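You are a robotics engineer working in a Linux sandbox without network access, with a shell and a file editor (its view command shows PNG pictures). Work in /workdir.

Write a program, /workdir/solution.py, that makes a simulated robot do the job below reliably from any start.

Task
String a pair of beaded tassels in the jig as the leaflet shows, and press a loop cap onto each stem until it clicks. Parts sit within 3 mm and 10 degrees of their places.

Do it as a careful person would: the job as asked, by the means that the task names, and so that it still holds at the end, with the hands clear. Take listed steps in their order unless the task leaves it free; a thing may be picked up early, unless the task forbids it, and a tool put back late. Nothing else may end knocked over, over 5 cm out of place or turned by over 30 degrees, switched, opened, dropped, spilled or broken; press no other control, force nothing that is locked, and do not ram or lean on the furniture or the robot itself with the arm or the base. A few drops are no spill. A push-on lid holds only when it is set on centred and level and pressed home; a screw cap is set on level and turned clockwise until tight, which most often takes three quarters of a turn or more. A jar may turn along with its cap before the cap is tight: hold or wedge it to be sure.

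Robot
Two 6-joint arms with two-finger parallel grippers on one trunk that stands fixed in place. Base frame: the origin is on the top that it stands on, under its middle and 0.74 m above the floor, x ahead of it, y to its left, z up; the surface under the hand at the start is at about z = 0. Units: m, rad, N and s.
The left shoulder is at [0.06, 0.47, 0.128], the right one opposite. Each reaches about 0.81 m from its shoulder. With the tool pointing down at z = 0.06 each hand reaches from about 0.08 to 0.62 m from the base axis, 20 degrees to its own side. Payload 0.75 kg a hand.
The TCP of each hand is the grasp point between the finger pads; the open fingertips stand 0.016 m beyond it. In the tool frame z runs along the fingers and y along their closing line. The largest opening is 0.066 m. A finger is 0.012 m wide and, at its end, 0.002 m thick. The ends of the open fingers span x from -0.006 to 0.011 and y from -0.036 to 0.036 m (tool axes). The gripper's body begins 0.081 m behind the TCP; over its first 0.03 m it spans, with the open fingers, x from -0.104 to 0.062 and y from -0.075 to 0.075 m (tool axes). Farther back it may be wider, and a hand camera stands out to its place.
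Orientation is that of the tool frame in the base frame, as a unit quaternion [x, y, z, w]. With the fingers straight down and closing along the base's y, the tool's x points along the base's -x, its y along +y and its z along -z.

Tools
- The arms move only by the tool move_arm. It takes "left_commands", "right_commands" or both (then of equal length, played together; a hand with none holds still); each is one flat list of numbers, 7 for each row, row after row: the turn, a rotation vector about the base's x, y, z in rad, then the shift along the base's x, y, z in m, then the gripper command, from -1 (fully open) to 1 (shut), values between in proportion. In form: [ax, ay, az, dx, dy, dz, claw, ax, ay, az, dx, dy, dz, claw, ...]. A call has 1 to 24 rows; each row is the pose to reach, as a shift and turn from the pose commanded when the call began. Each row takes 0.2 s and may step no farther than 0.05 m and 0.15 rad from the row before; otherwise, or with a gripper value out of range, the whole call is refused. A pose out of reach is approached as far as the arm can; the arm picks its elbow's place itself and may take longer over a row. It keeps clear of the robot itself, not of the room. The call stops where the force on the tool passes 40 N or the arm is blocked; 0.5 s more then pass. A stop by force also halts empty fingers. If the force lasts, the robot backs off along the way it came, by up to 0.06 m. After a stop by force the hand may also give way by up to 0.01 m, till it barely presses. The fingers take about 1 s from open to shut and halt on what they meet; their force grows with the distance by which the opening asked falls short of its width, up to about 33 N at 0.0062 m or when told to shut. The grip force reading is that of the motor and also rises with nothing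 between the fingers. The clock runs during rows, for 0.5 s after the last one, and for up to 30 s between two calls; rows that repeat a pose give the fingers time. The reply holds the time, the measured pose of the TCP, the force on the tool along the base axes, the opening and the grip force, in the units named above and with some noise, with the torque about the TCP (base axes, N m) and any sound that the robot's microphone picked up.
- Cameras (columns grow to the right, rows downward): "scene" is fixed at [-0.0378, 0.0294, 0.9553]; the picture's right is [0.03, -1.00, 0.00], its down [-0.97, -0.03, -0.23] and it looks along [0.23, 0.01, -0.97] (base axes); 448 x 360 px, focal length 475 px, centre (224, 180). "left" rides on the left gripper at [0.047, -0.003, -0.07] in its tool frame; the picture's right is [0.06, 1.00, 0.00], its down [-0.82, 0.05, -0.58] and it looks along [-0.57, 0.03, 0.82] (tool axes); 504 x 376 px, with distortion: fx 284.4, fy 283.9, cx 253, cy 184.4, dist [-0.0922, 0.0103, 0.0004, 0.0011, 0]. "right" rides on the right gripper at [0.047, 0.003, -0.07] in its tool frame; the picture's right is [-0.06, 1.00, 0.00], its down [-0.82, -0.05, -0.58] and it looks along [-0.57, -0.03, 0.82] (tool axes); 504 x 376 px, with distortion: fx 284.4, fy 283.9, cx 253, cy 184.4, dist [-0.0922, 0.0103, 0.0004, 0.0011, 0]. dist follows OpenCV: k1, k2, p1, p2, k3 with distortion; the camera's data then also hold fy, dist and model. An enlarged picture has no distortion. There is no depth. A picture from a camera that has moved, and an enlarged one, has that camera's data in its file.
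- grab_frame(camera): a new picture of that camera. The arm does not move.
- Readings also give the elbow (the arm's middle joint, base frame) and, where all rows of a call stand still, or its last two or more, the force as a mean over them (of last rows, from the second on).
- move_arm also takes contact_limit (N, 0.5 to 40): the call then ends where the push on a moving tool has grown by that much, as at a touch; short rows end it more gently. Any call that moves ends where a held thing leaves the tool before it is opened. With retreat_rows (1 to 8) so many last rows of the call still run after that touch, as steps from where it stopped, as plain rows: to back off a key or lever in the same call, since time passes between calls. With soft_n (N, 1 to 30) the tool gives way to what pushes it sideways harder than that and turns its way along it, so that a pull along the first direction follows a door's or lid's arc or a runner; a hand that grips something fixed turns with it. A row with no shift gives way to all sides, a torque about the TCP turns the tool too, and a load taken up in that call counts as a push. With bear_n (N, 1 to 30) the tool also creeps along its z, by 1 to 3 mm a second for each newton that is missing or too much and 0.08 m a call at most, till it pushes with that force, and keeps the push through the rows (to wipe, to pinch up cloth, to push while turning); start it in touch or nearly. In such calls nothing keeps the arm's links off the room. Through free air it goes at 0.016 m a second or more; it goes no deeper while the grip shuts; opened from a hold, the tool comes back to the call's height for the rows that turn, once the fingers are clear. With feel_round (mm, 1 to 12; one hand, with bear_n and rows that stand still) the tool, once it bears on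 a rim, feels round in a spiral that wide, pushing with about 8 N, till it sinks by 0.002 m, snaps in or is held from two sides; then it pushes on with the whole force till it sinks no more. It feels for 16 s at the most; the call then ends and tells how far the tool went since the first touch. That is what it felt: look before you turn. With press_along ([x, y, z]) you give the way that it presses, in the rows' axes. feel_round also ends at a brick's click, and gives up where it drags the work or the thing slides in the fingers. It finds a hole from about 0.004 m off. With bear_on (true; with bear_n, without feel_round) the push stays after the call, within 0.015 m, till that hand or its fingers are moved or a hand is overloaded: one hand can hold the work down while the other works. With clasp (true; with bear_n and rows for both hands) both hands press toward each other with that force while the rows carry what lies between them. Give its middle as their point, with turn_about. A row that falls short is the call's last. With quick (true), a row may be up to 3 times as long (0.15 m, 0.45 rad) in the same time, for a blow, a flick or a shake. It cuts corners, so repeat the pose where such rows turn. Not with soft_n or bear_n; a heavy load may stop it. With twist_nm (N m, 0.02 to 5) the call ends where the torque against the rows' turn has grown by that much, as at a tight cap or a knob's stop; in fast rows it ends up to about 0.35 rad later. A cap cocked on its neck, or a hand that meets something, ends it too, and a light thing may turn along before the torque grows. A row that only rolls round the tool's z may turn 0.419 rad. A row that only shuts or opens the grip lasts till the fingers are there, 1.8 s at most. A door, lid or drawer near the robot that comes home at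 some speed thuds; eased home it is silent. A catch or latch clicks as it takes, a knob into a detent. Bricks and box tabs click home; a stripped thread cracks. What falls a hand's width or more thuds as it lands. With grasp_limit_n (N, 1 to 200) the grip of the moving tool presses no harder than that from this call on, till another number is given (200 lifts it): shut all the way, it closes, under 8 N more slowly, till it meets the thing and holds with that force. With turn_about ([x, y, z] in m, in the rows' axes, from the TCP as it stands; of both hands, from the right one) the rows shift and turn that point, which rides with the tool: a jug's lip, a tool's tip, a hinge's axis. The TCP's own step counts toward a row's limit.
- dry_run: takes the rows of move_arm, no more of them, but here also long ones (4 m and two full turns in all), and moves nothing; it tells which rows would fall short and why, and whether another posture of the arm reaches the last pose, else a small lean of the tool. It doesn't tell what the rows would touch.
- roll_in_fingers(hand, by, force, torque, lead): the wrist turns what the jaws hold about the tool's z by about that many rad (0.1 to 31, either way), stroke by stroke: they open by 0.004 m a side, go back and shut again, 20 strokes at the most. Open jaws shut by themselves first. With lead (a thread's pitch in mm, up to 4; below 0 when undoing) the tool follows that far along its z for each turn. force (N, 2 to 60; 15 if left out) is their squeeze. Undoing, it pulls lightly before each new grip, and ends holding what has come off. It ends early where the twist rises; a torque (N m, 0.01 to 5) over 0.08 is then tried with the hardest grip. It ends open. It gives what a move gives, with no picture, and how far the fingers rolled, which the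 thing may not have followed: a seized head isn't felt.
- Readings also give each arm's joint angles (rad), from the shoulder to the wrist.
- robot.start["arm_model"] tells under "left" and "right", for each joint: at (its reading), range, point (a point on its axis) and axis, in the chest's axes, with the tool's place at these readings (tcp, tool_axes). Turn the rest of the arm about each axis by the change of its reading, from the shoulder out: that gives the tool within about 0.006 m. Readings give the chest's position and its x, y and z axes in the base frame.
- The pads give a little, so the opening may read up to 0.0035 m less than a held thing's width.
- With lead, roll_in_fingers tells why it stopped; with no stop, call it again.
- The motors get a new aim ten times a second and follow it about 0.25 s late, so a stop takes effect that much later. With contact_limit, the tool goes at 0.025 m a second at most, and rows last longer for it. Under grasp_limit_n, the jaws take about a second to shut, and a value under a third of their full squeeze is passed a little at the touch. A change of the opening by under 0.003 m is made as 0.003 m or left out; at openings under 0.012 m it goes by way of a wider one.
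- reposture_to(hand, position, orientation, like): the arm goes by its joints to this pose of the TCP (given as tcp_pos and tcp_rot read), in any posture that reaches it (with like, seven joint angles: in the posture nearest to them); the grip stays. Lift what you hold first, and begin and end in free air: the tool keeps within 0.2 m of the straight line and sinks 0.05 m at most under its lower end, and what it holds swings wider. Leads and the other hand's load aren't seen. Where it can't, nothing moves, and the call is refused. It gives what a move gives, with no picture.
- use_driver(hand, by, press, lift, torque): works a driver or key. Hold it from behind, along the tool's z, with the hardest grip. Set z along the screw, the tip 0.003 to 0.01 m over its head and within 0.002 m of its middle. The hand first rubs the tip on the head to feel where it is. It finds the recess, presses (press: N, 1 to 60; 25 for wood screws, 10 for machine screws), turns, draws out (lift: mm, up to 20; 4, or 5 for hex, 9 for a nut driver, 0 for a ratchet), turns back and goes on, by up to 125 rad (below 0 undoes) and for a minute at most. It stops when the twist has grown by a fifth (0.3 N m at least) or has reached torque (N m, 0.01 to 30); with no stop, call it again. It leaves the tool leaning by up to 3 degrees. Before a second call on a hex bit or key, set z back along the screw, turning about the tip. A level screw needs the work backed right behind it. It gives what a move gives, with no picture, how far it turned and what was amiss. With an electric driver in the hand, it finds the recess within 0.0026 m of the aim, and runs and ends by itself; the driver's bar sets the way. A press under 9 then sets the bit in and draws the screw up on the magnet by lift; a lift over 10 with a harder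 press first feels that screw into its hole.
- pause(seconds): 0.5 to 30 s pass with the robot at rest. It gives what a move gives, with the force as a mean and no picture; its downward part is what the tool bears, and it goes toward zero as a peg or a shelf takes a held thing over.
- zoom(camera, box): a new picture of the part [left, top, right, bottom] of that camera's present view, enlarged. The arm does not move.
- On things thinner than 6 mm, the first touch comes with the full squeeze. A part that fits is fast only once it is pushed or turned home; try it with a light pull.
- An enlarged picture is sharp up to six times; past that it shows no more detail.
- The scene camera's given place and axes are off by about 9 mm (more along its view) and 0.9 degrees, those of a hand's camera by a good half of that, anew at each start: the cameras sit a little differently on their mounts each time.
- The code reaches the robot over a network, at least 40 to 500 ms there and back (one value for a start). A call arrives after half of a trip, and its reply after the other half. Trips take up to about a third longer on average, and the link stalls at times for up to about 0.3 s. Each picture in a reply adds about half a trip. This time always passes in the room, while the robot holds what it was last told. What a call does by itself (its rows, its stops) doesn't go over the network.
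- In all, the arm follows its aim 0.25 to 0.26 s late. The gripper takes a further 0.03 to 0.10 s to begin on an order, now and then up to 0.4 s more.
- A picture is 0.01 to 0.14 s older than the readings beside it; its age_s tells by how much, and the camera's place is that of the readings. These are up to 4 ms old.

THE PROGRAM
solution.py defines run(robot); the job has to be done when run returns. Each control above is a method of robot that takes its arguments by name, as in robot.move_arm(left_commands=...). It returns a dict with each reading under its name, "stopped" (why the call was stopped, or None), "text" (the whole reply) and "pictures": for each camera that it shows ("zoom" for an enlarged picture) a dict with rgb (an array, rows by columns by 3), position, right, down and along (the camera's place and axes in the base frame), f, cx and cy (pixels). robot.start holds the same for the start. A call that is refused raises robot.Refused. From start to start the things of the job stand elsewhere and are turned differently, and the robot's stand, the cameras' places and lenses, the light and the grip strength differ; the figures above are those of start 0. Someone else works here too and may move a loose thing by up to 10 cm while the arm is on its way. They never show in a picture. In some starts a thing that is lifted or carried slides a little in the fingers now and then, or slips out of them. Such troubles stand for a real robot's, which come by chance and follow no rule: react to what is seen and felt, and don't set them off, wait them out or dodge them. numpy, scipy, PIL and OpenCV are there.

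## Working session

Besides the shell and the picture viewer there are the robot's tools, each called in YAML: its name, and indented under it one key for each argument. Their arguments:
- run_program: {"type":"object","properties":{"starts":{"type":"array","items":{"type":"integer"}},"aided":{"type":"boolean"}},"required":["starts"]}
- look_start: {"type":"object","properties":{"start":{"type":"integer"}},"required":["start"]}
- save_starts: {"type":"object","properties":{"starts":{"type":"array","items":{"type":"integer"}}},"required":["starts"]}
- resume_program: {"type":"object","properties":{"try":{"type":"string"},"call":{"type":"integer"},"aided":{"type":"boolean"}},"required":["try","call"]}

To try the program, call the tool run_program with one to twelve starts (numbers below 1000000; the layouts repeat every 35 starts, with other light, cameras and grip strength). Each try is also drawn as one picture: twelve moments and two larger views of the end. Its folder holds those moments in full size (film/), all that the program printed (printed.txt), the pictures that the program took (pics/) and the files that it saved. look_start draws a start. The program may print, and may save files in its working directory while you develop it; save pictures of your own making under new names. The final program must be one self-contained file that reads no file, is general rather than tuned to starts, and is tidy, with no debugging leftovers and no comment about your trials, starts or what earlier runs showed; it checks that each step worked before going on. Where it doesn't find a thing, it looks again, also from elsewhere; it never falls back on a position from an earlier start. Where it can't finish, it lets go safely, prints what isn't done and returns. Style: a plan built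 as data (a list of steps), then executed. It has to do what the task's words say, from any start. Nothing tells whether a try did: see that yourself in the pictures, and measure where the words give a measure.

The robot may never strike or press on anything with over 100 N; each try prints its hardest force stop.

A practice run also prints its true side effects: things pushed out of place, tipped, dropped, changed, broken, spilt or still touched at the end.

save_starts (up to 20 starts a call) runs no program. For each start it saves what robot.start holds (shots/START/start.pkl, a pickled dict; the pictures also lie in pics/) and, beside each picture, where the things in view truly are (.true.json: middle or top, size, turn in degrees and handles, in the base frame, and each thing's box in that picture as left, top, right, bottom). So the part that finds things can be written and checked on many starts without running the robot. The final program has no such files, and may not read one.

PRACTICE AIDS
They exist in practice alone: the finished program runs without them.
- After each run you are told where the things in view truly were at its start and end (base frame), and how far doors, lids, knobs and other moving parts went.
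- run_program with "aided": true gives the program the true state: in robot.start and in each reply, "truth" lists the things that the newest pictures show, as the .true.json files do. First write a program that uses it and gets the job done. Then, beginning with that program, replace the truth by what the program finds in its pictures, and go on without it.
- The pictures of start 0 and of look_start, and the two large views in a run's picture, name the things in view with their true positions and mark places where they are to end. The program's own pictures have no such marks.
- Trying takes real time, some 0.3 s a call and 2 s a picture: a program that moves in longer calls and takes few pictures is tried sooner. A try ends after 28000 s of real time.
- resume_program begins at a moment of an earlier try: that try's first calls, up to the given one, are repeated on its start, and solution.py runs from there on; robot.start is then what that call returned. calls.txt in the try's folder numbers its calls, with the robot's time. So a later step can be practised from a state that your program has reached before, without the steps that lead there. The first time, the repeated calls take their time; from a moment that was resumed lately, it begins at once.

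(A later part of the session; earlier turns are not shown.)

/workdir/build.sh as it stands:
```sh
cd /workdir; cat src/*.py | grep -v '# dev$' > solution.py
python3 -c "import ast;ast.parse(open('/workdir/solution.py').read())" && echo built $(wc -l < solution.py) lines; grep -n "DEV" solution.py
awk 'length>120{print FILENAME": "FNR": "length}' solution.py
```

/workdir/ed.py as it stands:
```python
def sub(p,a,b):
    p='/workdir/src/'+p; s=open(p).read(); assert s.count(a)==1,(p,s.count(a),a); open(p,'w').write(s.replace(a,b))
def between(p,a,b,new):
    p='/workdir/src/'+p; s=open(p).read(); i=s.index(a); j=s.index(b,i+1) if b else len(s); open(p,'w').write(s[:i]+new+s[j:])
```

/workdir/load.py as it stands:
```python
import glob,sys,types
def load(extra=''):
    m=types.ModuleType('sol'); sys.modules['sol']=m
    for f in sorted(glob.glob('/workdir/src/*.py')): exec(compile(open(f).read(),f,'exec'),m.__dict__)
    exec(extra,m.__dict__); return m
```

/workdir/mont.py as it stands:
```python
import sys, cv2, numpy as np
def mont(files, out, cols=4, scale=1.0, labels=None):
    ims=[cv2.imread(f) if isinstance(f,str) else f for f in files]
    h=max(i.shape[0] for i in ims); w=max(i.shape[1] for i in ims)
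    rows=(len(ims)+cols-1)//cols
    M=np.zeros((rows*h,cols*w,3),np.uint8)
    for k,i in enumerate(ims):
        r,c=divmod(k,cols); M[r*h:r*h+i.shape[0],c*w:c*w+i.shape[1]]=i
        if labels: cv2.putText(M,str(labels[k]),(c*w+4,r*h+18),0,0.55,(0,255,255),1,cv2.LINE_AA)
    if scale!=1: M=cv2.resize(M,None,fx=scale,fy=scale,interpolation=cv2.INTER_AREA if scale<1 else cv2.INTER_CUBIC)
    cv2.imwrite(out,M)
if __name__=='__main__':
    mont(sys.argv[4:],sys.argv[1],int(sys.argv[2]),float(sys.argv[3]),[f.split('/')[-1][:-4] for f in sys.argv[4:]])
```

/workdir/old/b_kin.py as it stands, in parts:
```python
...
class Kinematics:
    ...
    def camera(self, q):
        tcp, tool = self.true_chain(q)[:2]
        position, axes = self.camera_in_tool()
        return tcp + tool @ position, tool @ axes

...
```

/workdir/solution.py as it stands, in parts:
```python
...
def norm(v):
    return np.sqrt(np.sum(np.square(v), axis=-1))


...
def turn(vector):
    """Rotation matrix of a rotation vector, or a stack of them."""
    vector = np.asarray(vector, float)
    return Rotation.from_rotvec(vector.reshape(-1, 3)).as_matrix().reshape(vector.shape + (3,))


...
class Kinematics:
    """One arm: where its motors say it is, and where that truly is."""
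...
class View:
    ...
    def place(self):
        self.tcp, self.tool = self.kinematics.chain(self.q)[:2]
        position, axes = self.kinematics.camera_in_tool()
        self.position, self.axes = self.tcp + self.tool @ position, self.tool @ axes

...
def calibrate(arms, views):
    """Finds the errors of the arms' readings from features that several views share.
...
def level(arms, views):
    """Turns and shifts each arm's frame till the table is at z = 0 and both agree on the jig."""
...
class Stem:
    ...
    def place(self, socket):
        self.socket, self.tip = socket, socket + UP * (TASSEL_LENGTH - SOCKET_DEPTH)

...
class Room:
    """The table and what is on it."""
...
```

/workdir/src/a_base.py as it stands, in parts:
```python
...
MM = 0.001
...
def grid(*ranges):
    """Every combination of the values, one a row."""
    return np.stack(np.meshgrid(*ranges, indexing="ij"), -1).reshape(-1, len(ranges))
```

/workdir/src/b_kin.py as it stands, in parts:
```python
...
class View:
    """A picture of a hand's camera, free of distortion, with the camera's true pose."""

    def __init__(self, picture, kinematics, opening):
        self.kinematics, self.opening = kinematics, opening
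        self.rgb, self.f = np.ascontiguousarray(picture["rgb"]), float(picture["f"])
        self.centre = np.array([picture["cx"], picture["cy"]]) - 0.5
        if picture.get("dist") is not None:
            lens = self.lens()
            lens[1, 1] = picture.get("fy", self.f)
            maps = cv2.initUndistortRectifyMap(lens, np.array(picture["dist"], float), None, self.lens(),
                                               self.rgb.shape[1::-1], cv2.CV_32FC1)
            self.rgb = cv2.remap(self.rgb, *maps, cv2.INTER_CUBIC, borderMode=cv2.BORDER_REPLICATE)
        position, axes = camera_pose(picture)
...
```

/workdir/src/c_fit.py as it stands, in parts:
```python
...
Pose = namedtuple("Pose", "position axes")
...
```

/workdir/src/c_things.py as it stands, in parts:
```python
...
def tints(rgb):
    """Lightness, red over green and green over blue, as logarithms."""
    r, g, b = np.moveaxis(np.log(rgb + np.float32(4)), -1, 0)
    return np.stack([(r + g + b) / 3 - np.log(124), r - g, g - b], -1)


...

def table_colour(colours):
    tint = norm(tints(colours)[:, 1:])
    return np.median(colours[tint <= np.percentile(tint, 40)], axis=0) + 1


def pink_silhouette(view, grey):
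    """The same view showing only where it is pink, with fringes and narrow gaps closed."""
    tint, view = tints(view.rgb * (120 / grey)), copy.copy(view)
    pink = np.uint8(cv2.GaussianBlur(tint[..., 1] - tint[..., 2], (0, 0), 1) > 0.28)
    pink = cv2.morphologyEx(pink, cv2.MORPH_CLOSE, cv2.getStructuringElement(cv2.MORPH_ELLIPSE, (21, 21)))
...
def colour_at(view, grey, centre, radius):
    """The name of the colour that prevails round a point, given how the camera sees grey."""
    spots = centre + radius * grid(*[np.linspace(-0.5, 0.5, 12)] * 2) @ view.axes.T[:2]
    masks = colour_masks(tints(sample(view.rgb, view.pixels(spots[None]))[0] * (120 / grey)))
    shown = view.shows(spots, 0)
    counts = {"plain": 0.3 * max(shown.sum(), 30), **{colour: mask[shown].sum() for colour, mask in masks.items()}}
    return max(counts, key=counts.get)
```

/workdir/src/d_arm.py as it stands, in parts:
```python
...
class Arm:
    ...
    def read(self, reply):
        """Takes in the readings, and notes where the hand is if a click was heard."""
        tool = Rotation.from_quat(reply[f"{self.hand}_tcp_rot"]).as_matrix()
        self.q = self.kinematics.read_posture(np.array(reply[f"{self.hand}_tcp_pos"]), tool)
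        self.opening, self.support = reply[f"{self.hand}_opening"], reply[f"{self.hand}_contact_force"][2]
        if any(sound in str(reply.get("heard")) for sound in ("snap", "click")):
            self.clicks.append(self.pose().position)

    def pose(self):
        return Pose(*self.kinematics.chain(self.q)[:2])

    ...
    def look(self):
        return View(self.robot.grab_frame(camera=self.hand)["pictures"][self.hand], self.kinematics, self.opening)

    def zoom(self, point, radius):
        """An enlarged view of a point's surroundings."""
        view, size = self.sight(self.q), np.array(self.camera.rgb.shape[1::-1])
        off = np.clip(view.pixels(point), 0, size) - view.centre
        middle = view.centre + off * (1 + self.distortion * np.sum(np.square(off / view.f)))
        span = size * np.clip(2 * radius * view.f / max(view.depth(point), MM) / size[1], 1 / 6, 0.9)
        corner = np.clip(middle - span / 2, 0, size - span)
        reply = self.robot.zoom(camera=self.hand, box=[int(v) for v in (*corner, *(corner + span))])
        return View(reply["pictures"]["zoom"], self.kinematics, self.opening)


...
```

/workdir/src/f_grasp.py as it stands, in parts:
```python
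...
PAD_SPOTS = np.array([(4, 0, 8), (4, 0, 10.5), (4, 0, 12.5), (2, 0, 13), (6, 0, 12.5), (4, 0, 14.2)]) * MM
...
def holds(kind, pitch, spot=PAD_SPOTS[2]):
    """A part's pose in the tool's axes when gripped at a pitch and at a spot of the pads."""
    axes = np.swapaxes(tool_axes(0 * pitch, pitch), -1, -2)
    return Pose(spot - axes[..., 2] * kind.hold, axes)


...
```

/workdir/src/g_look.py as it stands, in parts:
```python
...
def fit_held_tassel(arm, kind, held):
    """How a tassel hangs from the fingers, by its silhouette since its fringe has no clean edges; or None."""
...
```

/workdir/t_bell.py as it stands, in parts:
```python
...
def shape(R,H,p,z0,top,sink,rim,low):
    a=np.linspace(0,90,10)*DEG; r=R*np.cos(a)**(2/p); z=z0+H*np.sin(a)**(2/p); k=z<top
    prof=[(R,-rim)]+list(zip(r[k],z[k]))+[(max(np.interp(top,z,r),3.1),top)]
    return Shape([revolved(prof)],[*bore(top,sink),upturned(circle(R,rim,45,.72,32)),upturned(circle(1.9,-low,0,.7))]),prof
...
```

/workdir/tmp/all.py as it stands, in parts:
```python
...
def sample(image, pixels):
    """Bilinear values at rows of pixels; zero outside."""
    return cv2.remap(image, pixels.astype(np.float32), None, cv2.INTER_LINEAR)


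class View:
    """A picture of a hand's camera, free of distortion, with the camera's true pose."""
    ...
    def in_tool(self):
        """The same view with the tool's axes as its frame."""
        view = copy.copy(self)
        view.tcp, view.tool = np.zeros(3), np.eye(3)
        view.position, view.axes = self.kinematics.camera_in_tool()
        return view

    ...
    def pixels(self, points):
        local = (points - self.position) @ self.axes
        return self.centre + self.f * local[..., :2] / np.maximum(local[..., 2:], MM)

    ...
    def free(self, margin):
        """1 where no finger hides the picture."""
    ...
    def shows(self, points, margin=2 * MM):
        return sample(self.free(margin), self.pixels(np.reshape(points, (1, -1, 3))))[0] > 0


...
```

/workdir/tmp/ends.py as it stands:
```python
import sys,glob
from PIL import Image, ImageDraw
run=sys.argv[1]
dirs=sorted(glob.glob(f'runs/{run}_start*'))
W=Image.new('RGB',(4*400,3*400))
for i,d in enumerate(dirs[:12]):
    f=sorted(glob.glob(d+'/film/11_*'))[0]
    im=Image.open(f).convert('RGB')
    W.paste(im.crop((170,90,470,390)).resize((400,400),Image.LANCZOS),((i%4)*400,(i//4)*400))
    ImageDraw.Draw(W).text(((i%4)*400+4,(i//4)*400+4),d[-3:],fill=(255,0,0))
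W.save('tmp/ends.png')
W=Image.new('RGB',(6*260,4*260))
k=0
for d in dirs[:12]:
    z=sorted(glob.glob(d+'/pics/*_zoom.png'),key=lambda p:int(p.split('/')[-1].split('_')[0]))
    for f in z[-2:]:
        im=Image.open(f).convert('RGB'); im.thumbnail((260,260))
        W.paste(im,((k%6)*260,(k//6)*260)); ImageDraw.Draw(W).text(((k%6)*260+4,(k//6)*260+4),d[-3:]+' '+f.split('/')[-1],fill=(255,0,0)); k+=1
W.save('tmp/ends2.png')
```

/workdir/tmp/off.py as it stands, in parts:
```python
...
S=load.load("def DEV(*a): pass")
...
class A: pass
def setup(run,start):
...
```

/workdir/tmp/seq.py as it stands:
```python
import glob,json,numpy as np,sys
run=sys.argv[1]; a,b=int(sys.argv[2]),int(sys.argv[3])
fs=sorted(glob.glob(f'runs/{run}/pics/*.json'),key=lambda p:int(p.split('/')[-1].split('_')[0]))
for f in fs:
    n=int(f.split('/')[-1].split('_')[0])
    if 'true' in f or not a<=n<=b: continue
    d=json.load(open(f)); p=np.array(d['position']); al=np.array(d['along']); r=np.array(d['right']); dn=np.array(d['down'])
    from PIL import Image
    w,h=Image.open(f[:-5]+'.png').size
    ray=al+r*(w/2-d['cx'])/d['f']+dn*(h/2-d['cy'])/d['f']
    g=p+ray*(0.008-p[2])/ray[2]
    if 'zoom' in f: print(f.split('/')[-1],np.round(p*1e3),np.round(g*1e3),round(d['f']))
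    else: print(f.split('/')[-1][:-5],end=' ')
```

```bash
cd /workdir; python3 tmp/ends.py 051; python3 tmp/seq.py 051_start255 48 175 | cut -c1-150
```

```text
050_left 057_zoom.json [287. 279. 281.] [340. 332.   8.] 861
059_zoom.json [152.  -7. 254.] [247.  -5.   8.] 1198
063_zoom.json [248. -36. 260.] [238.   1.   8.] 1038
065_zoom.json [194. -28. 250.] [243.   2.   8.] 861
071_zoom.json [195. -25. 228.] [242.   2.   8.] 861
075_zoom.json [195. -24. 212.] [240.   1.   8.] 861
078_zoom.json [196. -22. 281.] [283.  26.   8.] 1310
082_right 090_zoom.json [ 338. -261.  278.] [ 279. -205.    8.] 817
092_zoom.json [390. -38. 263.] [299.  -1.   8.] 1176
095_zoom.json [325.  30. 265.] [313. -18.   8.] 1037
098_zoom.json [365.  -5. 249.] [296. -19.   8.] 825
112_right 117_left 126_zoom.json [267.  79. 271.] [310. 112.   8.] 882
128_zoom.json [271. -42. 263.] [343.  -6.   8.] 1208
132_zoom.json [378. -19. 250.] [329.  -9.   8.] 1020
135_zoom.json [318. -35. 253.] [336.   7.   8.] 875
144_zoom.json [318. -38. 233.] [336.   0.   8.] 875
147_zoom.json [318. -38. 213.] [333.  -2.   8.] 875
150_zoom.json [320. -37. 289.] [344.  34.   8.] 1374
154_zoom.json [ 208. -230.  133.] [ 247. -250.    8.] 905
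160_zoom.json [ 215. -226.  141.] [ 260. -259.    8.] 793
162_zoom.json [280.  14. 272.] [416. -76.   8.] 673
167_zoom.json [360.   9. 281.] [249. -64.   8.] 744
171_zoom.json [331.  17. 290.] [312. -99.   8.] 793
```

View /workdir/tmp/ends.png

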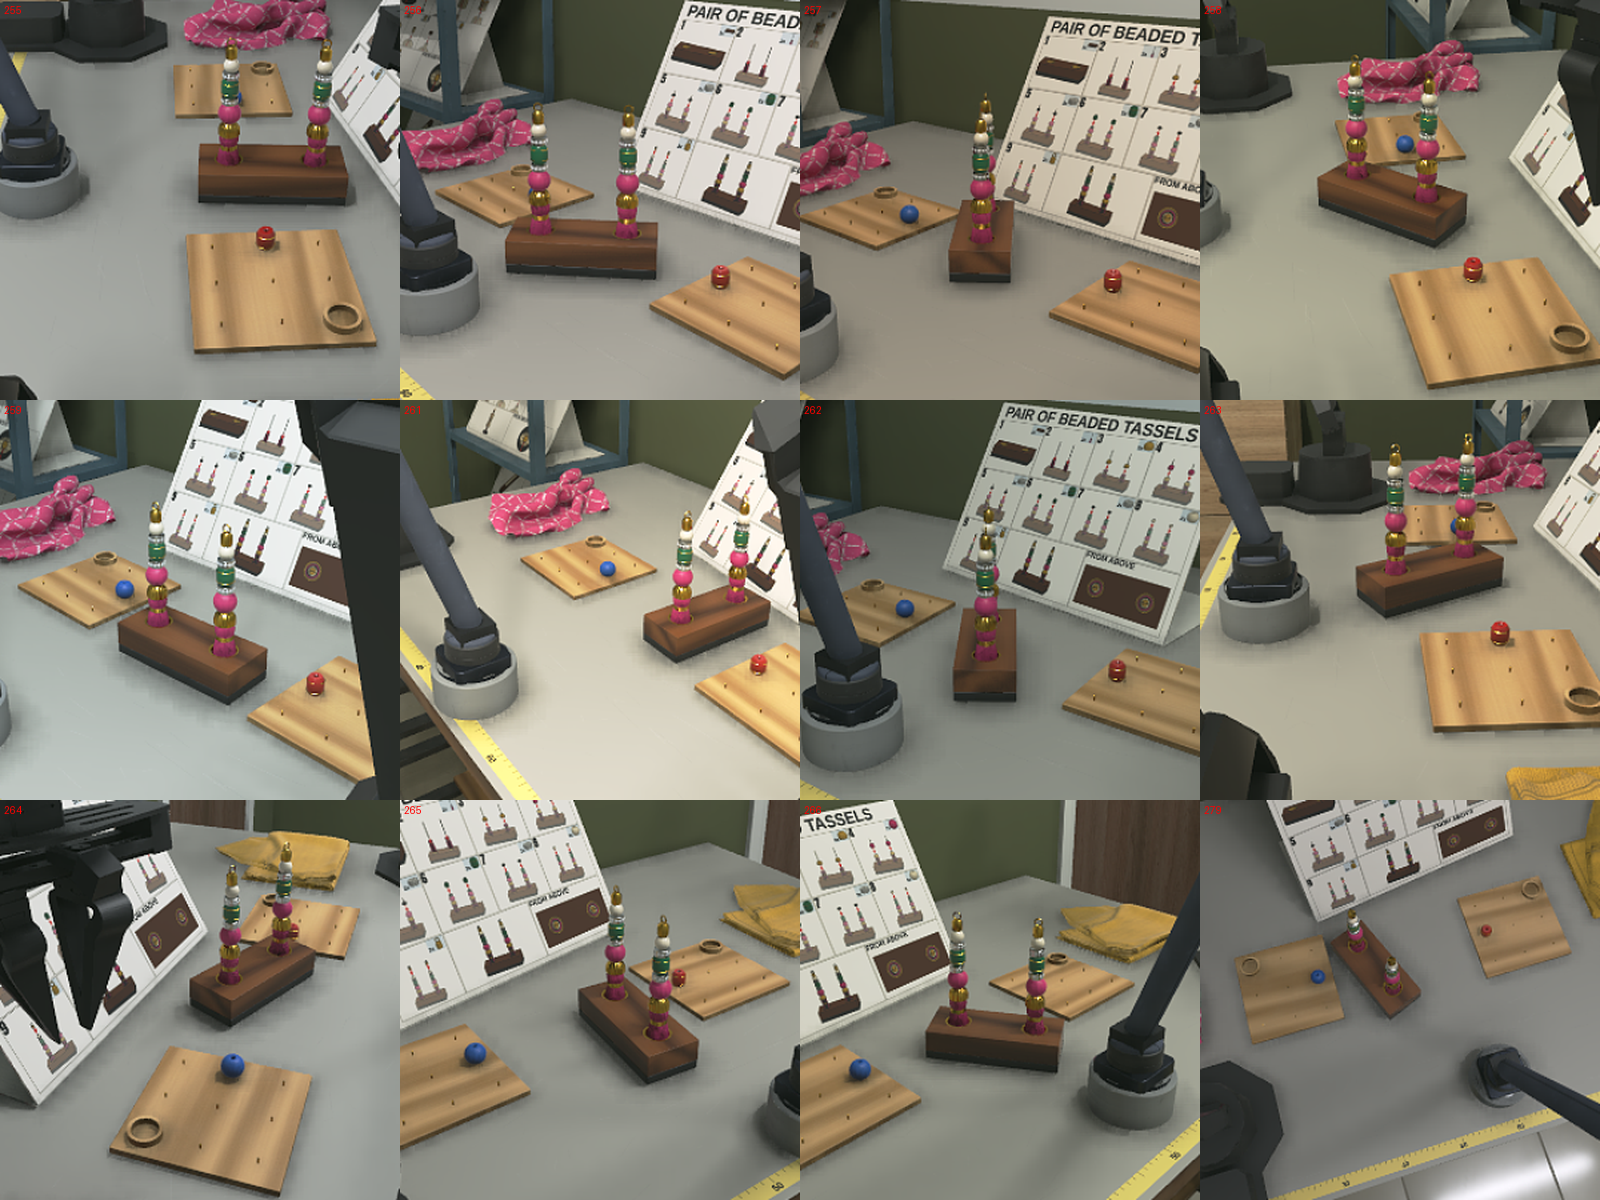

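View /workdir/runs/051_start255/film.png

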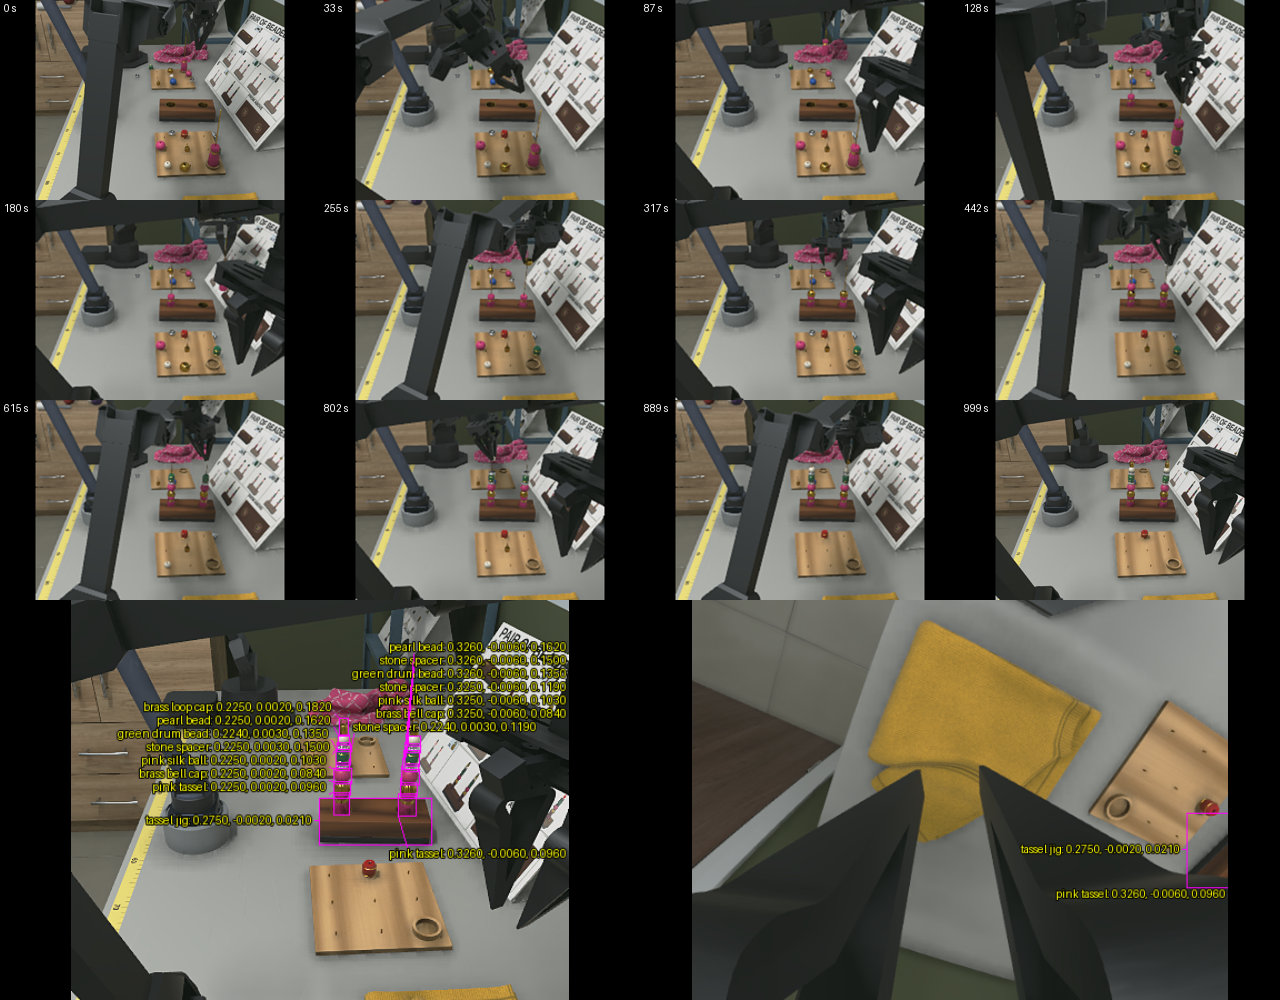

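```bash
cd /workdir; P=runs/051_start255/pics; python3 mont.py tmp/m.png 4 0.7 $P/082_right.png $P/090_zoom.png $P/092_zoom.png $P/095_zoom.png $P/098_zoom.png $P/112_right.png $P/117_left.png $P/126_zoom.png
```

```text
(no output)
```

View /workdir/tmp/m.png

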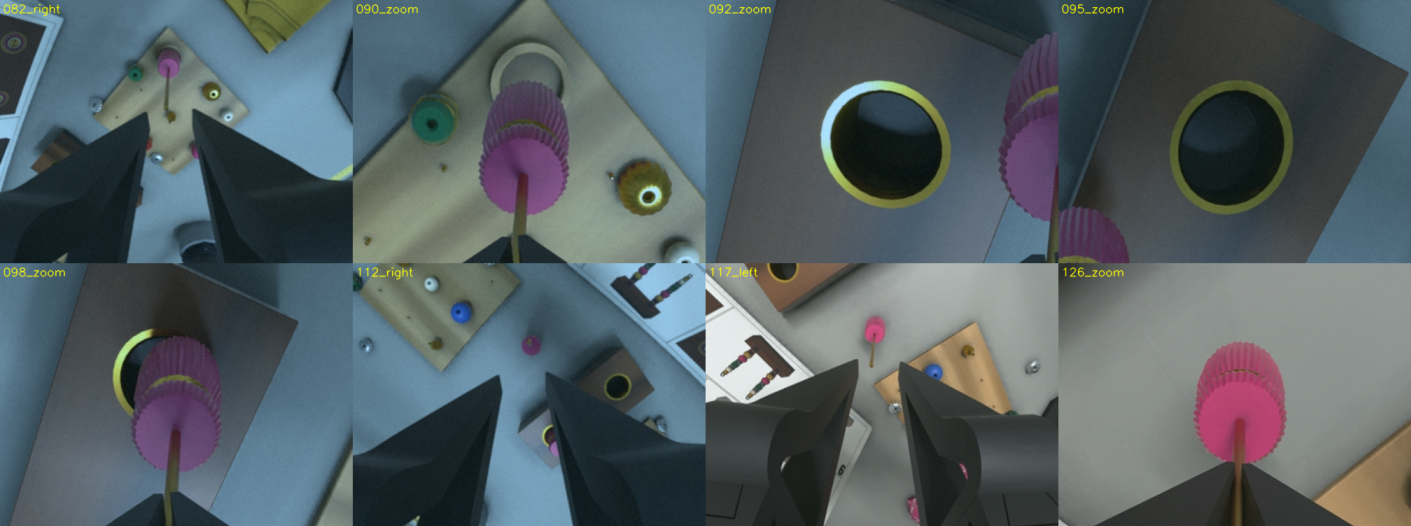

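save_starts:
  starts: [255,256,265]

```text
shots/255: start.pkl, pics/000_scene.true.json, pics/000_right.true.json, pics/000_left.true.json
shots/256: start.pkl, pics/000_scene.true.json, pics/000_right.true.json, pics/000_left.true.json
shots/265: start.pkl, pics/000_scene.true.json, pics/000_right.true.json, pics/000_left.true.json
```

```bash
cd /workdir; cat > tmp/t255.py <<'E'
from off import *
run,start='051_start255',255
room,views,later=setup(run,start)
st=pickle.load(open(f'shots/{start}/start.pkl','rb'))
kin={a.hand:a.kinematics for a in room.arms}
K=S.KINDS;MM=S.MM
def V(n,h,op=0.001):
    f=f'runs/{run}/pics/{n}_zoom.json'; p=json.load(open(f)); p['rgb']=cv2.imread(f[:-5]+'.png')[...,::-1].copy()
    return S.View(p,kin[h],op)
h='right'
cam=S.View(st['pictures'][h],kin[h],0.0659)
grey=S.table_colour(cam.rgb[cam.free(3*S.MM)>0][::37].astype(float)); print('grey',grey)
print('survey grey',[np.round(S.table_colour(v.rgb[v.free(3*MM)>0][::37].astype(float))) for v in views if v.kinematics is kin[h]])
ims=[cam.rgb[...,::-1]]
held=S.holds(K['tassel'],np.array(3*S.DEG),S.PAD_SPOTS[0])
for n in ('090','098'):
    v=V(n,h); a=A(); a.zoom=lambda *x:v; a.grey=grey; a.pose=lambda:S.Pose(v.tcp,v.tool)
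    log=[]; S.DEV=lambda *x:log.append(x)
    f=S.fit_held_tassel(a,K['tassel'],held); fo=log[-1][2]
    print(n,f is not None,fo.score,np.round(fo.position*1e3,1),np.round(fo.axes[:,2],3))
    vt=v.in_tool(); head=fo.position+fo.axes[:,2]*25*MM
    spots=head+16*MM*S.grid(*[np.linspace(-0.5,0.5,12)]*2)@vt.axes.T[:2]
    t=S.tints(S.sample(vt.rgb,vt.pixels(spots[None]))[0]*(120/grey)); print(np.percentile(t,[10,50,90],axis=0).round(2), vt.shows(spots,0).sum(), S.colour_at(vt,grey,head,16*MM))
    ims.append(S.pink_silhouette(vt,grey).rgb)
    ims.append(np.clip(v.rgb*(120/grey),0,255).astype(np.uint8)[...,::-1])
import mont; mont.mont(ims,'tmp/m.png',3,0.8)
E
export PYTHONPATH=.:tmp:$PYTHONPATH; OMP_NUM_THREADS=1 python3 tmp/t255.py
```

```text
agree [np.int64(1809), np.int64(1073)]
grey [107.  124.5 121. ]
survey grey [array([ 95., 117., 117.]), array([ 97., 120., 129.]), array([110., 140., 160.]), array([81., 94., 85.]), array([100., 122., 117.]), array([ 99., 126., 142.]), array([ 97., 123., 136.]), array([ 93., 122., 137.]), array([ 87., 115., 131.]), array([ 96., 120., 123.]), array([ 93., 110., 102.]), array([ 98., 121., 121.])]
090 True 0.6353690409183023 [-5.8 -0.4 94.6] [ 0.119  0.008 -0.993]
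[[-0.61  0.52 -0.6 ]
 [-0.25  0.6  -0.51]
 [-0.09  0.7  -0.4 ]] 144 pink
098 False 0.598541357311535 [-5.5 -0.3 94.3] [ 0.108  0.001 -0.994]
[[-0.56  0.43 -0.53]
 [-0.28  0.48 -0.46]
 [-0.14  0.58 -0.38]] 144 other
```

```bash
cd /workdir; cat src/c_u_scene.py; grep -n "grey" src/*.py | grep -v "^src/c_cal"
```

```text
# ---------------------------------------------------------------- the table from above

class Overview:
    """What several views agree on at one height, as a picture from above with the table made grey."""

    def __init__(self, views, z, pitch):
        self.z, self.pitch, self.corner = z, pitch, np.array([-0.08, -0.56])
        self.size = int(0.66 / pitch), int(1.12 / pitch)
        self.ground = self.points(np.indices(self.size).transpose(1, 2, 0))
        self.layers = np.full((len(views), *self.size, 3), 255, np.uint8)
        for layer, view in zip(self.layers, views):
            pixels = view.pixels(self.ground)
            shown = (sample(view.free(3 * MM), pixels) > 0) & (norm(self.ground - view.position) < 0.48)
            colours = sample(view.rgb, pixels)[shown].astype(np.float32)
            if len(colours) > 100:
                layer[shown] = np.minimum(colours * 120 / table_colour(colours[::7]), 254)
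        self.tint = tints(median_shown(self.layers, 120))

    def points(self, cells):
        flat = self.corner + np.asarray(cells) * self.pitch
        return np.concatenate([flat, np.full_like(flat[..., :1], self.z)], -1)

    def at(self, image, points):
        cells = np.round((points[..., :2] - self.corner) / self.pitch).astype(int)
        return image[tuple(np.moveaxis(np.clip(cells, 0, np.subtract(self.size, 1)), -1, 0))]

    def disc(self, radius):
        return cv2.getStructuringElement(cv2.MORPH_ELLIPSE, (2 * round(radius / self.pitch) + 1,) * 2)

    def peaks(self, image, least, apart):
        """Cells of the highest points, best first."""
        top, cells = (image >= cv2.dilate(image, self.disc(apart))) & (image > least), []
        for cell in np.argwhere(top)[np.argsort(-image[top])]:
            if all(norm(cell - other) * self.pitch > apart for other in cells):
                cells.append(cell)
        return cells

    def wooden_blocks(self, size, dark):
        """Rough poses of light or dark wooden rectangles, best first."""
        red, yellow = self.tint[..., 1], self.tint[..., 2]
        wood = ((red > 0.1) & (red < 0.5) & (yellow > 0.05) & (yellow < 0.5)).astype(np.float32)
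        wood *= np.where((red > yellow) == dark, 1, 0.4).astype(np.float32)
        half = int(0.75 * size[0] / self.pitch)
        around = np.pad(np.indices((2 * half + 1,) * 2).transpose(1, 2, 0) - half, [(0, 0), (0, 0), (0, 1)])
        angles, scores = np.arange(0, 180, 4) * DEG, []
        for angle in angles:
            beyond = (np.abs(around @ about(2, angle) * self.pitch) - size / 2)[..., :2].max(2)
            inside, border = (beyond < 0) & (beyond > -15 * MM), (beyond >= 0) & (beyond < 12 * MM)
            scores.append(cv2.filter2D(wood, -1, np.float32(inside / inside.sum() - 0.7 * border / border.sum())))
        best, poses = np.argmax(scores, 0), []
        for cell in self.peaks(np.max(scores, 0), 0.2, 0.05):
            axes = about(2, angles[best[tuple(cell)]])
            near = box_distance(Box(self.points(cell), axes, size / 2), self.ground) < 30 * MM
            middle = np.average(self.ground[near], axis=0, weights=wood[near] ** 3)
            poses.append(Pose(np.r_[middle[:2], size[2]], axes))
        return poses

    def glints(self):
        """How much, in most views, the grey round a cell changes in every direction, as on a small plain thing."""
        layers = []
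        for rgb in self.layers:
            tint = cv2.GaussianBlur(tints(rgb), (0, 0), 0.8 * MM / self.pitch)
            shown = cv2.erode(np.float32(rgb[..., 0] < 255), self.disc(4 * MM))
            grey = cv2.erode(np.float32(norm(tint[..., 1:]) < 0.2), self.disc(1.5 * MM)) * shown
            dx, dy = (np.tanh(8 * slope * MM / self.pitch) * grey for slope in np.gradient(tint[..., 0]))
            xx, yy, xy = (cv2.GaussianBlur(term, (0, 0), 5 * MM / self.pitch) for term in (dx * dx, dy * dy, dx * dy))
            least = np.sqrt(np.maximum((xx + yy) / 2 - np.hypot((xx - yy) / 2, xy), 0))
            layers.append(np.where(cv2.erode(shown, self.disc(4 * MM)) > 0, np.minimum(least * 500, 254), 255))
        return cv2.GaussianBlur(median_shown(np.uint8(layers)[..., None], 0)[..., 0] / np.float32(100), (0, 0), 1)


def median_shown(layers, otherwise):
    """The median of some pictures, in which 255 stands for not shown."""
    count = (layers[..., :1] < 255).sum(0)
    middle = np.take_along_axis(np.sort(layers, axis=0), count[None] // 2 % len(layers), 0)[0]
    return np.where(count > 0, middle, otherwise).astype(np.uint8)


def best_views(views, points, count):
    """The views that show the most of some points, the nearest first."""
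    shares = [view.shows(points).mean() for view in views]
    ranked = sorted(zip(shares, views), key=lambda pair: norm(points.mean(0) - pair[1].position) - pair[0])
    return [view for share, view in ranked[:count] if share > 0.4]


def fit_block(shape, rough, views):
    near = best_views(views, rough.position + shape.edges[::5, :3] @ rough.axes.T, 6)
    if not near:
        return Fit(*rough, 0, 0)
    patches = [patch(view, rough.position, 1.3 * shape.extent) for view in near]
    guesses = search(shape, patches, about(2, np.arange(-6, 7, 2) * DEG) @ rough.axes, [0.027, 0.027, 0.012], 2)
    return best_fit(shape, guesses, patches, widths=(3, 2, 2, 1.5, 1, 1, 0.7, 0.5), leeway=(5 * MM, 3 * DEG))


def find_jig(views):
    rough = Overview(views, JIG_SIZE[2], 3 * MM).wooden_blocks(JIG_SIZE, True)[:4]
    fits = [found for found in (fit_block(JIG, pose, views) for pose in rough) if found.score > 0.3]
    if not fits:
        raise Trouble("the jig is not to be seen")
    return max(fits, key=lambda found: found.score)


def find_boards(views):
    rough = Overview(views, BOARD_SIZE[2], 3 * MM).wooden_blocks(BOARD_SIZE, False)[:2]
    return [board for board in (fit_block(BOARD, pose, views) for pose in rough) if board.score > 0.25]


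def level(arms, views):
    """Turns and shifts each arm's frame till the table is at z = 0 and both agree on the jig."""
    boards = Overview(views, BOARD_SIZE[2], 3 * MM).wooden_blocks(BOARD_SIZE, False)[:2]
    jig, motions = find_jig(views), []
    for arm in arms:
        own = [view for view in views if view.kinematics is arm]
        board = min(boards, key=lambda pose: norm(pose.position - arm.shoulder), default=None)
        rows, values = [np.diag(np.repeat([1 / 0.02, 1 / 0.01], 3))], [np.zeros(6)]
        for shape, rough, top, weights in ((BOARD, board, BOARD_SIZE[2], UP), (JIG, jig, JIG_SIZE[2], np.ones(3))):
            found = rough and fit_block(shape, Pose(*rough[:2]), own)
            for corner in shape.bodies[0][:4] if found and found.score > 0.3 else ():
                seen, wanted = found.position + found.axes @ corner, rough.position + rough.axes @ corner
                rows.append(np.c_[np.cross(np.eye(3), seen).T, np.eye(3)] * weights[:, None] / MM)
                values.append((np.r_[wanted[:2], top] - seen) * weights / MM)
        motion = np.linalg.lstsq(np.vstack(rows), np.concatenate(values), rcond=None)[0]
        arm.carry(turn(motion[:3]), motion[3:])
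        motions.append(motion)
    for view in views:
        view.place()
    return np.mean(motions, 0)


Box = namedtuple("Box", "position axes half")


def box_distance(box, points):
    beyond = np.abs((points - box.position) @ box.axes) - box.half
    return norm(np.maximum(beyond, 0)) + np.minimum(beyond.max(-1), 0)


def solid(pose, size):
    return Box(pose.position - UP * size[2], pose.axes, size * [0.5, 0.5, 1])


def find_leaflet(features, overview):
    """The space of the leaflet and its stand: its plane from its features, its ends from its white foot."""
    points = features[features[:, 2] > 0.035]
    if len(points) < 12:
        raise Trouble("the leaflet is not to be seen")
    trios = points[np.random.default_rng(0).integers(len(points), size=(3000, 3))]
    normals = unit(np.cross(trios[:, 1] - trios[:, 0], trios[:, 2] - trios[:, 0]))
    on = np.abs(np.einsum("nki,ni->nk", points - trios[:, :1], normals)) < 4 * MM
    points = points[on[np.argmax(on.sum(1) * (np.abs(np.abs(normals[:, 2]) - 0.5) < 0.2))]]
    normal = np.linalg.svd(points - points.mean(0))[2][2]
    normal *= np.sign(normal[2])
    along = unit(np.cross(UP, normal))
    axes = np.c_[normal, along, np.cross(normal, along)]
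    foot = points.mean(0) - axes[:, 2] * points[:, 2].mean() / axes[2, 2]
    foot = foot + np.arange(-0.5, 0.5, 2 * MM)[:, None] * along
    light = overview.at(overview.tint[..., 0], foot[:, None] + np.arange(-16, 22, 2)[:, None] * MM * normal)
    white = np.clip(light[:, :10].max(1) - np.median(light[:, 12:], 1), 0, 0.3)
    middle = foot[ndimage.uniform_filter1d(white, round(LEAFLET_SIZE[1] / (2 * MM))).argmax()]
    return Box(middle + axes @ (LEAFLET_SIZE * [-0.5, 0, 0.5]), axes, LEAFLET_SIZE / 2 + [10 * MM, 8 * MM, 0])


def find_clutter(overview, blocks):
    """Distance from each cell to large things that are neither table nor one of the blocks."""
    odd = (norm(overview.tint[..., 1:]) > 0.3) | (overview.tint[..., 0] < -0.6)
    for box in blocks:
        odd &= box_distance(box, overview.ground * [1, 1, 0]) > 12 * MM
    odd = cv2.morphologyEx(odd.astype(np.uint8), cv2.MORPH_CLOSE, overview.disc(3 * MM))
    odd = cv2.morphologyEx(odd, cv2.MORPH_OPEN, overview.disc(19 * MM))
    return cv2.distanceTransform(1 - odd, cv2.DIST_L2, 5) * overview.pitch
src/c_things.py:106:def pink_silhouette(view, grey):
src/c_things.py:108:    tint, view = tints(view.rgb * (120 / grey)), copy.copy(view)
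src/c_things.py:115:def colour_at(view, grey, centre, radius):
src/c_things.py:116:    """The name of the colour that prevails round a point, given how the camera sees grey."""
src/c_things.py:118:    masks = colour_masks(tints(sample(view.rgb, view.pixels(spots[None]))[0] * (120 / grey)))
src/c_u_scene.py:6:    """What several views agree on at one height, as a picture from above with the table made grey."""
src/c_u_scene.py:61:        """How much, in most views, the grey round a cell changes in every direction, as on a small plain thing."""
src/c_u_scene.py:66:            grey = cv2.erode(np.float32(norm(tint[..., 1:]) < 0.2), self.disc(1.5 * MM)) * shown
src/c_u_scene.py:67:            dx, dy = (np.tanh(8 * slope * MM / self.pitch) * grey for slope in np.gradient(tint[..., 0]))
src/d_arm.py:22:        self.grey = table_colour(self.camera.rgb[self.camera.free(3 * MM) > 0][::37].astype(float))
src/g_look.py:60:                    if colour_at(view, arm.grey, found.position, kind.shape.radius) == kind.colour} or fits)
src/g_look.py:64:    DEV('examine', shape, found, view, Pose(place, part.pose.axes), part, colour_at(view, arm.grey, found.position, shape.radius))  # dev
src/g_look.py:65:    if found.score < SEEN or colour_at(view, arm.grey, found.position, shape.radius) != part.kind.colour:
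src/g_look.py:93:    patches = [patch(pink_silhouette(view, arm.grey), held.position, 40 * MM)]
src/g_look.py:101:    return found if colour_at(view, arm.grey, head, 16 * MM) == kind.colour else None
src/g_look.py:150:    DEV('target', shape, found, view, Pose(place, np.eye(3)), None, colour_at(view, arm.grey, found.position, shape.radius))  # dev
src/g_look.py:151:    if found.score > least and colour in (None, colour_at(view, arm.grey, found.position, shape.radius)):
```

View /workdir/tmp/m.png

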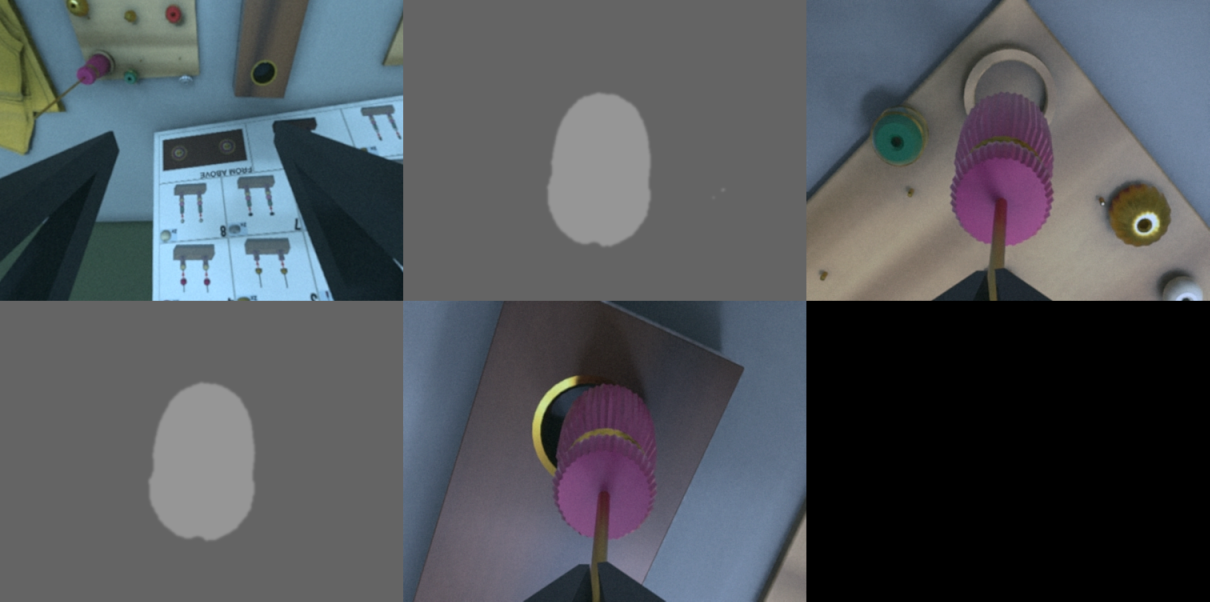

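```bash
cd /workdir; cat > tmp/tgrey.py <<'E'
from off import *
import os
MM=S.MM
def mode(colours,sig=0.03):
    t=S.tints(colours)[:,1:]
    h,ex,ey=np.histogram2d(*t.T,bins=120,range=[(-0.6,0.6)]*2)
    h=cv2.GaussianBlur(h,(0,0),sig/0.01); i,j=np.unravel_index(h.argmax(),h.shape)
    h2=h.copy(); yy,xx=np.indices(h.shape); h2[np.hypot(yy-i,xx-j)<15]=0
    return np.array([ex[i],ey[j]])+0.005, h2.max()/h.max()
rows=[]
for d in sorted(glob.glob('runs/0[345]*_start*')):
    s=int(d.split('start')[1])
    if int(d[5:8])<35: continue
    for h in S.HANDS:
        f0=f'{d}/pics/000_{h}.png'
        if not os.path.exists(f0): continue
        fs=sorted(glob.glob(f'{d}/pics/*_{h}.png'))[1:13]
        if len(fs)<12: continue
        def cols(f):
            im=cv2.imread(f)[...,::-1]; m=np.ones(im.shape[:2],bool)
            cv2.fillConvexPoly(m.view(np.uint8),np.array([(155,160),(0,240),(0,376),(130,376)]),0); cv2.fillConvexPoly(m.view(np.uint8),np.array([(335,155),(504,240),(504,376),(360,376)]),0)
            return im[m][::37].astype(float)
        c0=cols(f0); allc=np.vstack([cols(f) for f in fs])
        ref,r2=mode(allc); old=S.tints(S.table_colour(c0)[None]-1)[0,1:]; m0,s2=mode(c0)
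        rows.append((s,h[0],*ref,r2,*(old-ref),*(m0-ref),s2))
R=np.array([r[2:] for r in rows])
print(len(R),'cast range',R[:,:2].min(0),R[:,:2].max(0),'second mode survey max',R[:,2].max(),'start',np.percentile(R[:,7],[50,90,100]))
print('old bias',np.percentile(np.hypot(R[:,3],R[:,4]),[50,90,95,99,100]).round(3),'new',np.percentile(np.hypot(R[:,5],R[:,6]),[50,90,95,99,100]).round(3))
for r in rows:
    if np.hypot(r[5],r[6])>0.07 or np.hypot(r[7],r[8])>0.06: print(r[0],r[1],' '.join('%5.2f'%x for x in r[2:]))
E
export PYTHONPATH=.:tmp:$PYTHONPATH; OMP_NUM_THREADS=1 python3 tmp/tgrey.py
```

```text
180 cast range [-0.295 -0.145] [0.085 0.145] second mode survey max 0.1304409603270126 start [0.14566248 0.29651881 0.57410764]
old bias [0.008 0.016 0.021 0.036 0.226] new [0.01  0.014 0.014 0.02  0.022]
255 r -0.29 -0.14  0.09  0.12  0.19  0.01  0.01  0.15
```

```bash
cd /workdir; cat > tmp/e.py <<'E'
import ed,re
ed.sub('b_kin.py','''    """A picture of a hand's camera, free of distortion, with the camera's true pose."""

    def __init__(self, picture, kinematics, opening):
        self.kinematics, self.opening = kinematics, opening
''','''    """A picture of a hand's camera, free of distortion, with the camera's true pose and how it sees grey."""

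    def __init__(self, picture, kinematics, opening, grey=None):
        self.kinematics, self.opening, self.grey = kinematics, opening, grey
''')
ed.sub('c_things.py','''def table_colour(colours):
    tint = norm(tints(colours)[:, 1:])
    return np.median(colours[tint <= np.percentile(tint, 40)], axis=0) + 1


def pink_silhouette(view, grey):
    """The same view showing only where it is pink, with fringes and narrow gaps closed."""
    tint, view = tints(view.rgb * (120 / grey)), copy.copy(view)
''','''def table_colour(colours, grey):
    """The median of those colours whose tint is nearest to a grey."""
    off = norm((tints(colours) - tints(grey))[:, 1:])
    return np.median(colours[off <= np.percentile(off, 40)], axis=0) + 1


def camera_grey(view):
    """How a camera sees grey, from the commonest tint in a wide view of the table and the leaflet."""
    colours = view.rgb[view.free(3 * MM) > 0][::37].astype(float)
    tint = tints(colours)[:, 1:]
    alike = np.sum(norm(tint[::10, None] - tint) < 0.05, 1)
    return table_colour(colours, colours[::10][alike.argmax()])


def pink_silhouette(view):
    """The same view showing only where it is pink, with fringes and narrow gaps closed."""
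    tint, view = tints(view.rgb * (120 / view.grey)), copy.copy(view)
''')
ed.sub('c_things.py','''def colour_at(view, grey, centre, radius):
    """The name of the colour that prevails round a point, given how the camera sees grey."""''','''def colour_at(view, centre, radius):
    """The name of the colour that prevails round a point."""''')
ed.sub('c_things.py',"[0] * (120 / grey)))","[0] * (120 / view.grey)))")
ed.sub('c_u_scene.py',"table_colour(colours[::7]), 254)","table_colour(colours[::7], view.grey), 254)")
ed.sub('d_arm.py',"self.grey = table_colour(self.camera.rgb[self.camera.free(3 * MM) > 0][::37].astype(float))","self.grey = camera_grey(self.camera)")
ed.sub('d_arm.py','''        return View(self.robot.grab_frame(camera=self.hand)["pictures"][self.hand], self.kinematics, self.opening)
''','''        reply = self.robot.grab_frame(camera=self.hand)
        return View(reply["pictures"][self.hand], self.kinematics, self.opening, self.grey)
''')
ed.sub('d_arm.py','''View(reply["pictures"]["zoom"], self.kinematics, self.opening)''','''View(reply["pictures"]["zoom"], self.kinematics, self.opening, self.grey)''')
s=open('src/g_look.py').read().replace("(view, arm.grey, ","(view, ").replace("pink_silhouette(view, arm.grey)","pink_silhouette(view)"); open('src/g_look.py','w').write(s)
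E
PYTHONPATH=. python3 tmp/e.py; sh build.sh; grep -n "grey" solution.py | grep -v "^.*cv2\|sift"; cat load.py
```

```text
built 2164 lines
191:    """A picture of a hand's camera, free of distortion, with the camera's true pose and how it sees grey."""
193:    def __init__(self, picture, kinematics, opening, grey=None):
194:        self.kinematics, self.opening, self.grey = kinematics, opening, grey
300:    grey = np.percentile([view.rgb.mean(2) for view in views], 85, axis=0).astype(np.float32)
305:        around = grey[top:top + 90, left:left + 90]
673:def table_colour(colours, grey):
674:    """The median of those colours whose tint is nearest to a grey."""
675:    off = norm((tints(colours) - tints(grey))[:, 1:])
679:def camera_grey(view):
680:    """How a camera sees grey, from the commonest tint in a wide view of the table and the leaflet."""
689:    tint, view = tints(view.rgb * (120 / view.grey)), copy.copy(view)
699:    masks = colour_masks(tints(sample(view.rgb, view.pixels(spots[None]))[0] * (120 / view.grey)))
708:    """What several views agree on at one height, as a picture from above with the table made grey."""
720:                layer[shown] = np.minimum(colours * 120 / table_colour(colours[::7], view.grey), 254)
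763:        """How much, in most views, the grey round a cell changes in every direction, as on a small plain thing."""
769:            dx, dy = (np.tanh(8 * slope * MM / self.pitch) * grey for slope in np.gradient(tint[..., 0]))
896:        self.grey = camera_grey(self.camera)
1003:        return View(reply["pictures"][self.hand], self.kinematics, self.opening, self.grey)
1013:        return View(reply["pictures"]["zoom"], self.kinematics, self.opening, self.grey)
import glob,sys,types
def load(extra=''):
    m=types.ModuleType('sol'); sys.modules['sol']=m
    for f in sorted(glob.glob('/workdir/src/*.py')): exec(compile(open(f).read(),f,'exec'),m.__dict__)
    exec(extra,m.__dict__); return m
```

```bash
cd /workdir; cat > tmp/tcmp.py <<'E'
import sys,glob,json,pickle,types,os
sys.path.insert(0,'/workdir')
import numpy as np, cv2
from multiprocessing import Pool
def mod(path,name):
    m=types.ModuleType(name); sys.modules[name]=m; exec(compile(open(path).read(),path,'exec'),m.__dict__); return m
OLD,NEW=mod('old/solution_050.py','o'),mod('solution.py','n')
class A: pass
def pics(run):
    out=[]
    for f in sorted(glob.glob(f'runs/{run}/pics/*.json')):
        n,cam=f.split('/')[-1][:-5].split('_')[:2]
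        if f.endswith('true.json') or int(n)==0 or cam=='zoom': continue
        p=json.load(open(f)); p['rgb']=cv2.imread(f[:-5]+'.png')[...,::-1].copy(); out.append((p,cam))
        if len(out)==24: return out
def one(job):
    run,S=job[0],(OLD,NEW)[job[1]]
    s=int(run.split('start')[1]); st=pickle.load(open(f'shots/{s}/start.pkl','rb'))
    kin={h:S.Kinematics(st,h) for h in S.HANDS}
    extra={h:[S.camera_grey(S.View(st['pictures'][h],kin[h],0.0659))] if S is NEW else [] for h in S.HANDS}
    views=[S.View(p,kin[h],0.0659,*extra[h]) for p,h in pics(run)]
    models=[kin[h] for h in S.HANDS]
    if os.path.exists(f'tmp/cal/{run}.pkl'):
        before,after,feats=pickle.load(open(f'tmp/cal/{run}.pkl','rb'))
        for h,e in zip(S.HANDS,before): kin[h].errors=e.copy()
        for v in views: v.place()
        S.level(models,views)
    else:
        feats,ag=S.calibrate(models,views); m=S.level(models,views); feats=feats@S.turn(m[:3]).T+m[3:]
    arms=[]
    for h in S.HANDS:
        a=A(); a.kinematics=kin[h]; a.hand=h; a.side=1 if h=='left' else -1; a.snags=[]; a.clicks=[]; arms.append(a)
    room=S.Room(arms,views,feats)
    return run,job[1],[(p.kind.name,p.pose.position,p.surety) for p in room.parts],room.jig.score,len(room.boards)
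if __name__=='__main__':
    cv2.setNumThreads(1)
    runs=['051_start255']+[d[5:] for d in sorted(glob.glob('runs/04[34]_start*'))][::2]
    with Pool(2) as p:
        res=p.map(one,[(r,k) for r in runs for k in (0,1)],1)
    for o,n in zip(res[::2],res[1::2]):
        print(o[0],'jig %.2f %.2f'%(o[3],n[3]),'boards',o[4],n[4],'parts',len(o[2]),len(n[2]))
        for tag,a,b in (('old only',o,n),('new only',n,o)):
            for k,pos,su in a[2]:
                if not any(k==k2 and np.linalg.norm(pos-p2)<0.004 and abs(su-s2)<0.15 for k2,p2,s2 in b[2]): print('    ',tag,k,np.round(pos*1e3),'%.2f'%su)
E
time OMP_NUM_THREADS=1 python3 tmp/tcmp.py
```

```text
Still running in the background as job /tmp/bash_jobs.1000/59e642915c60 (pid 17057).
```

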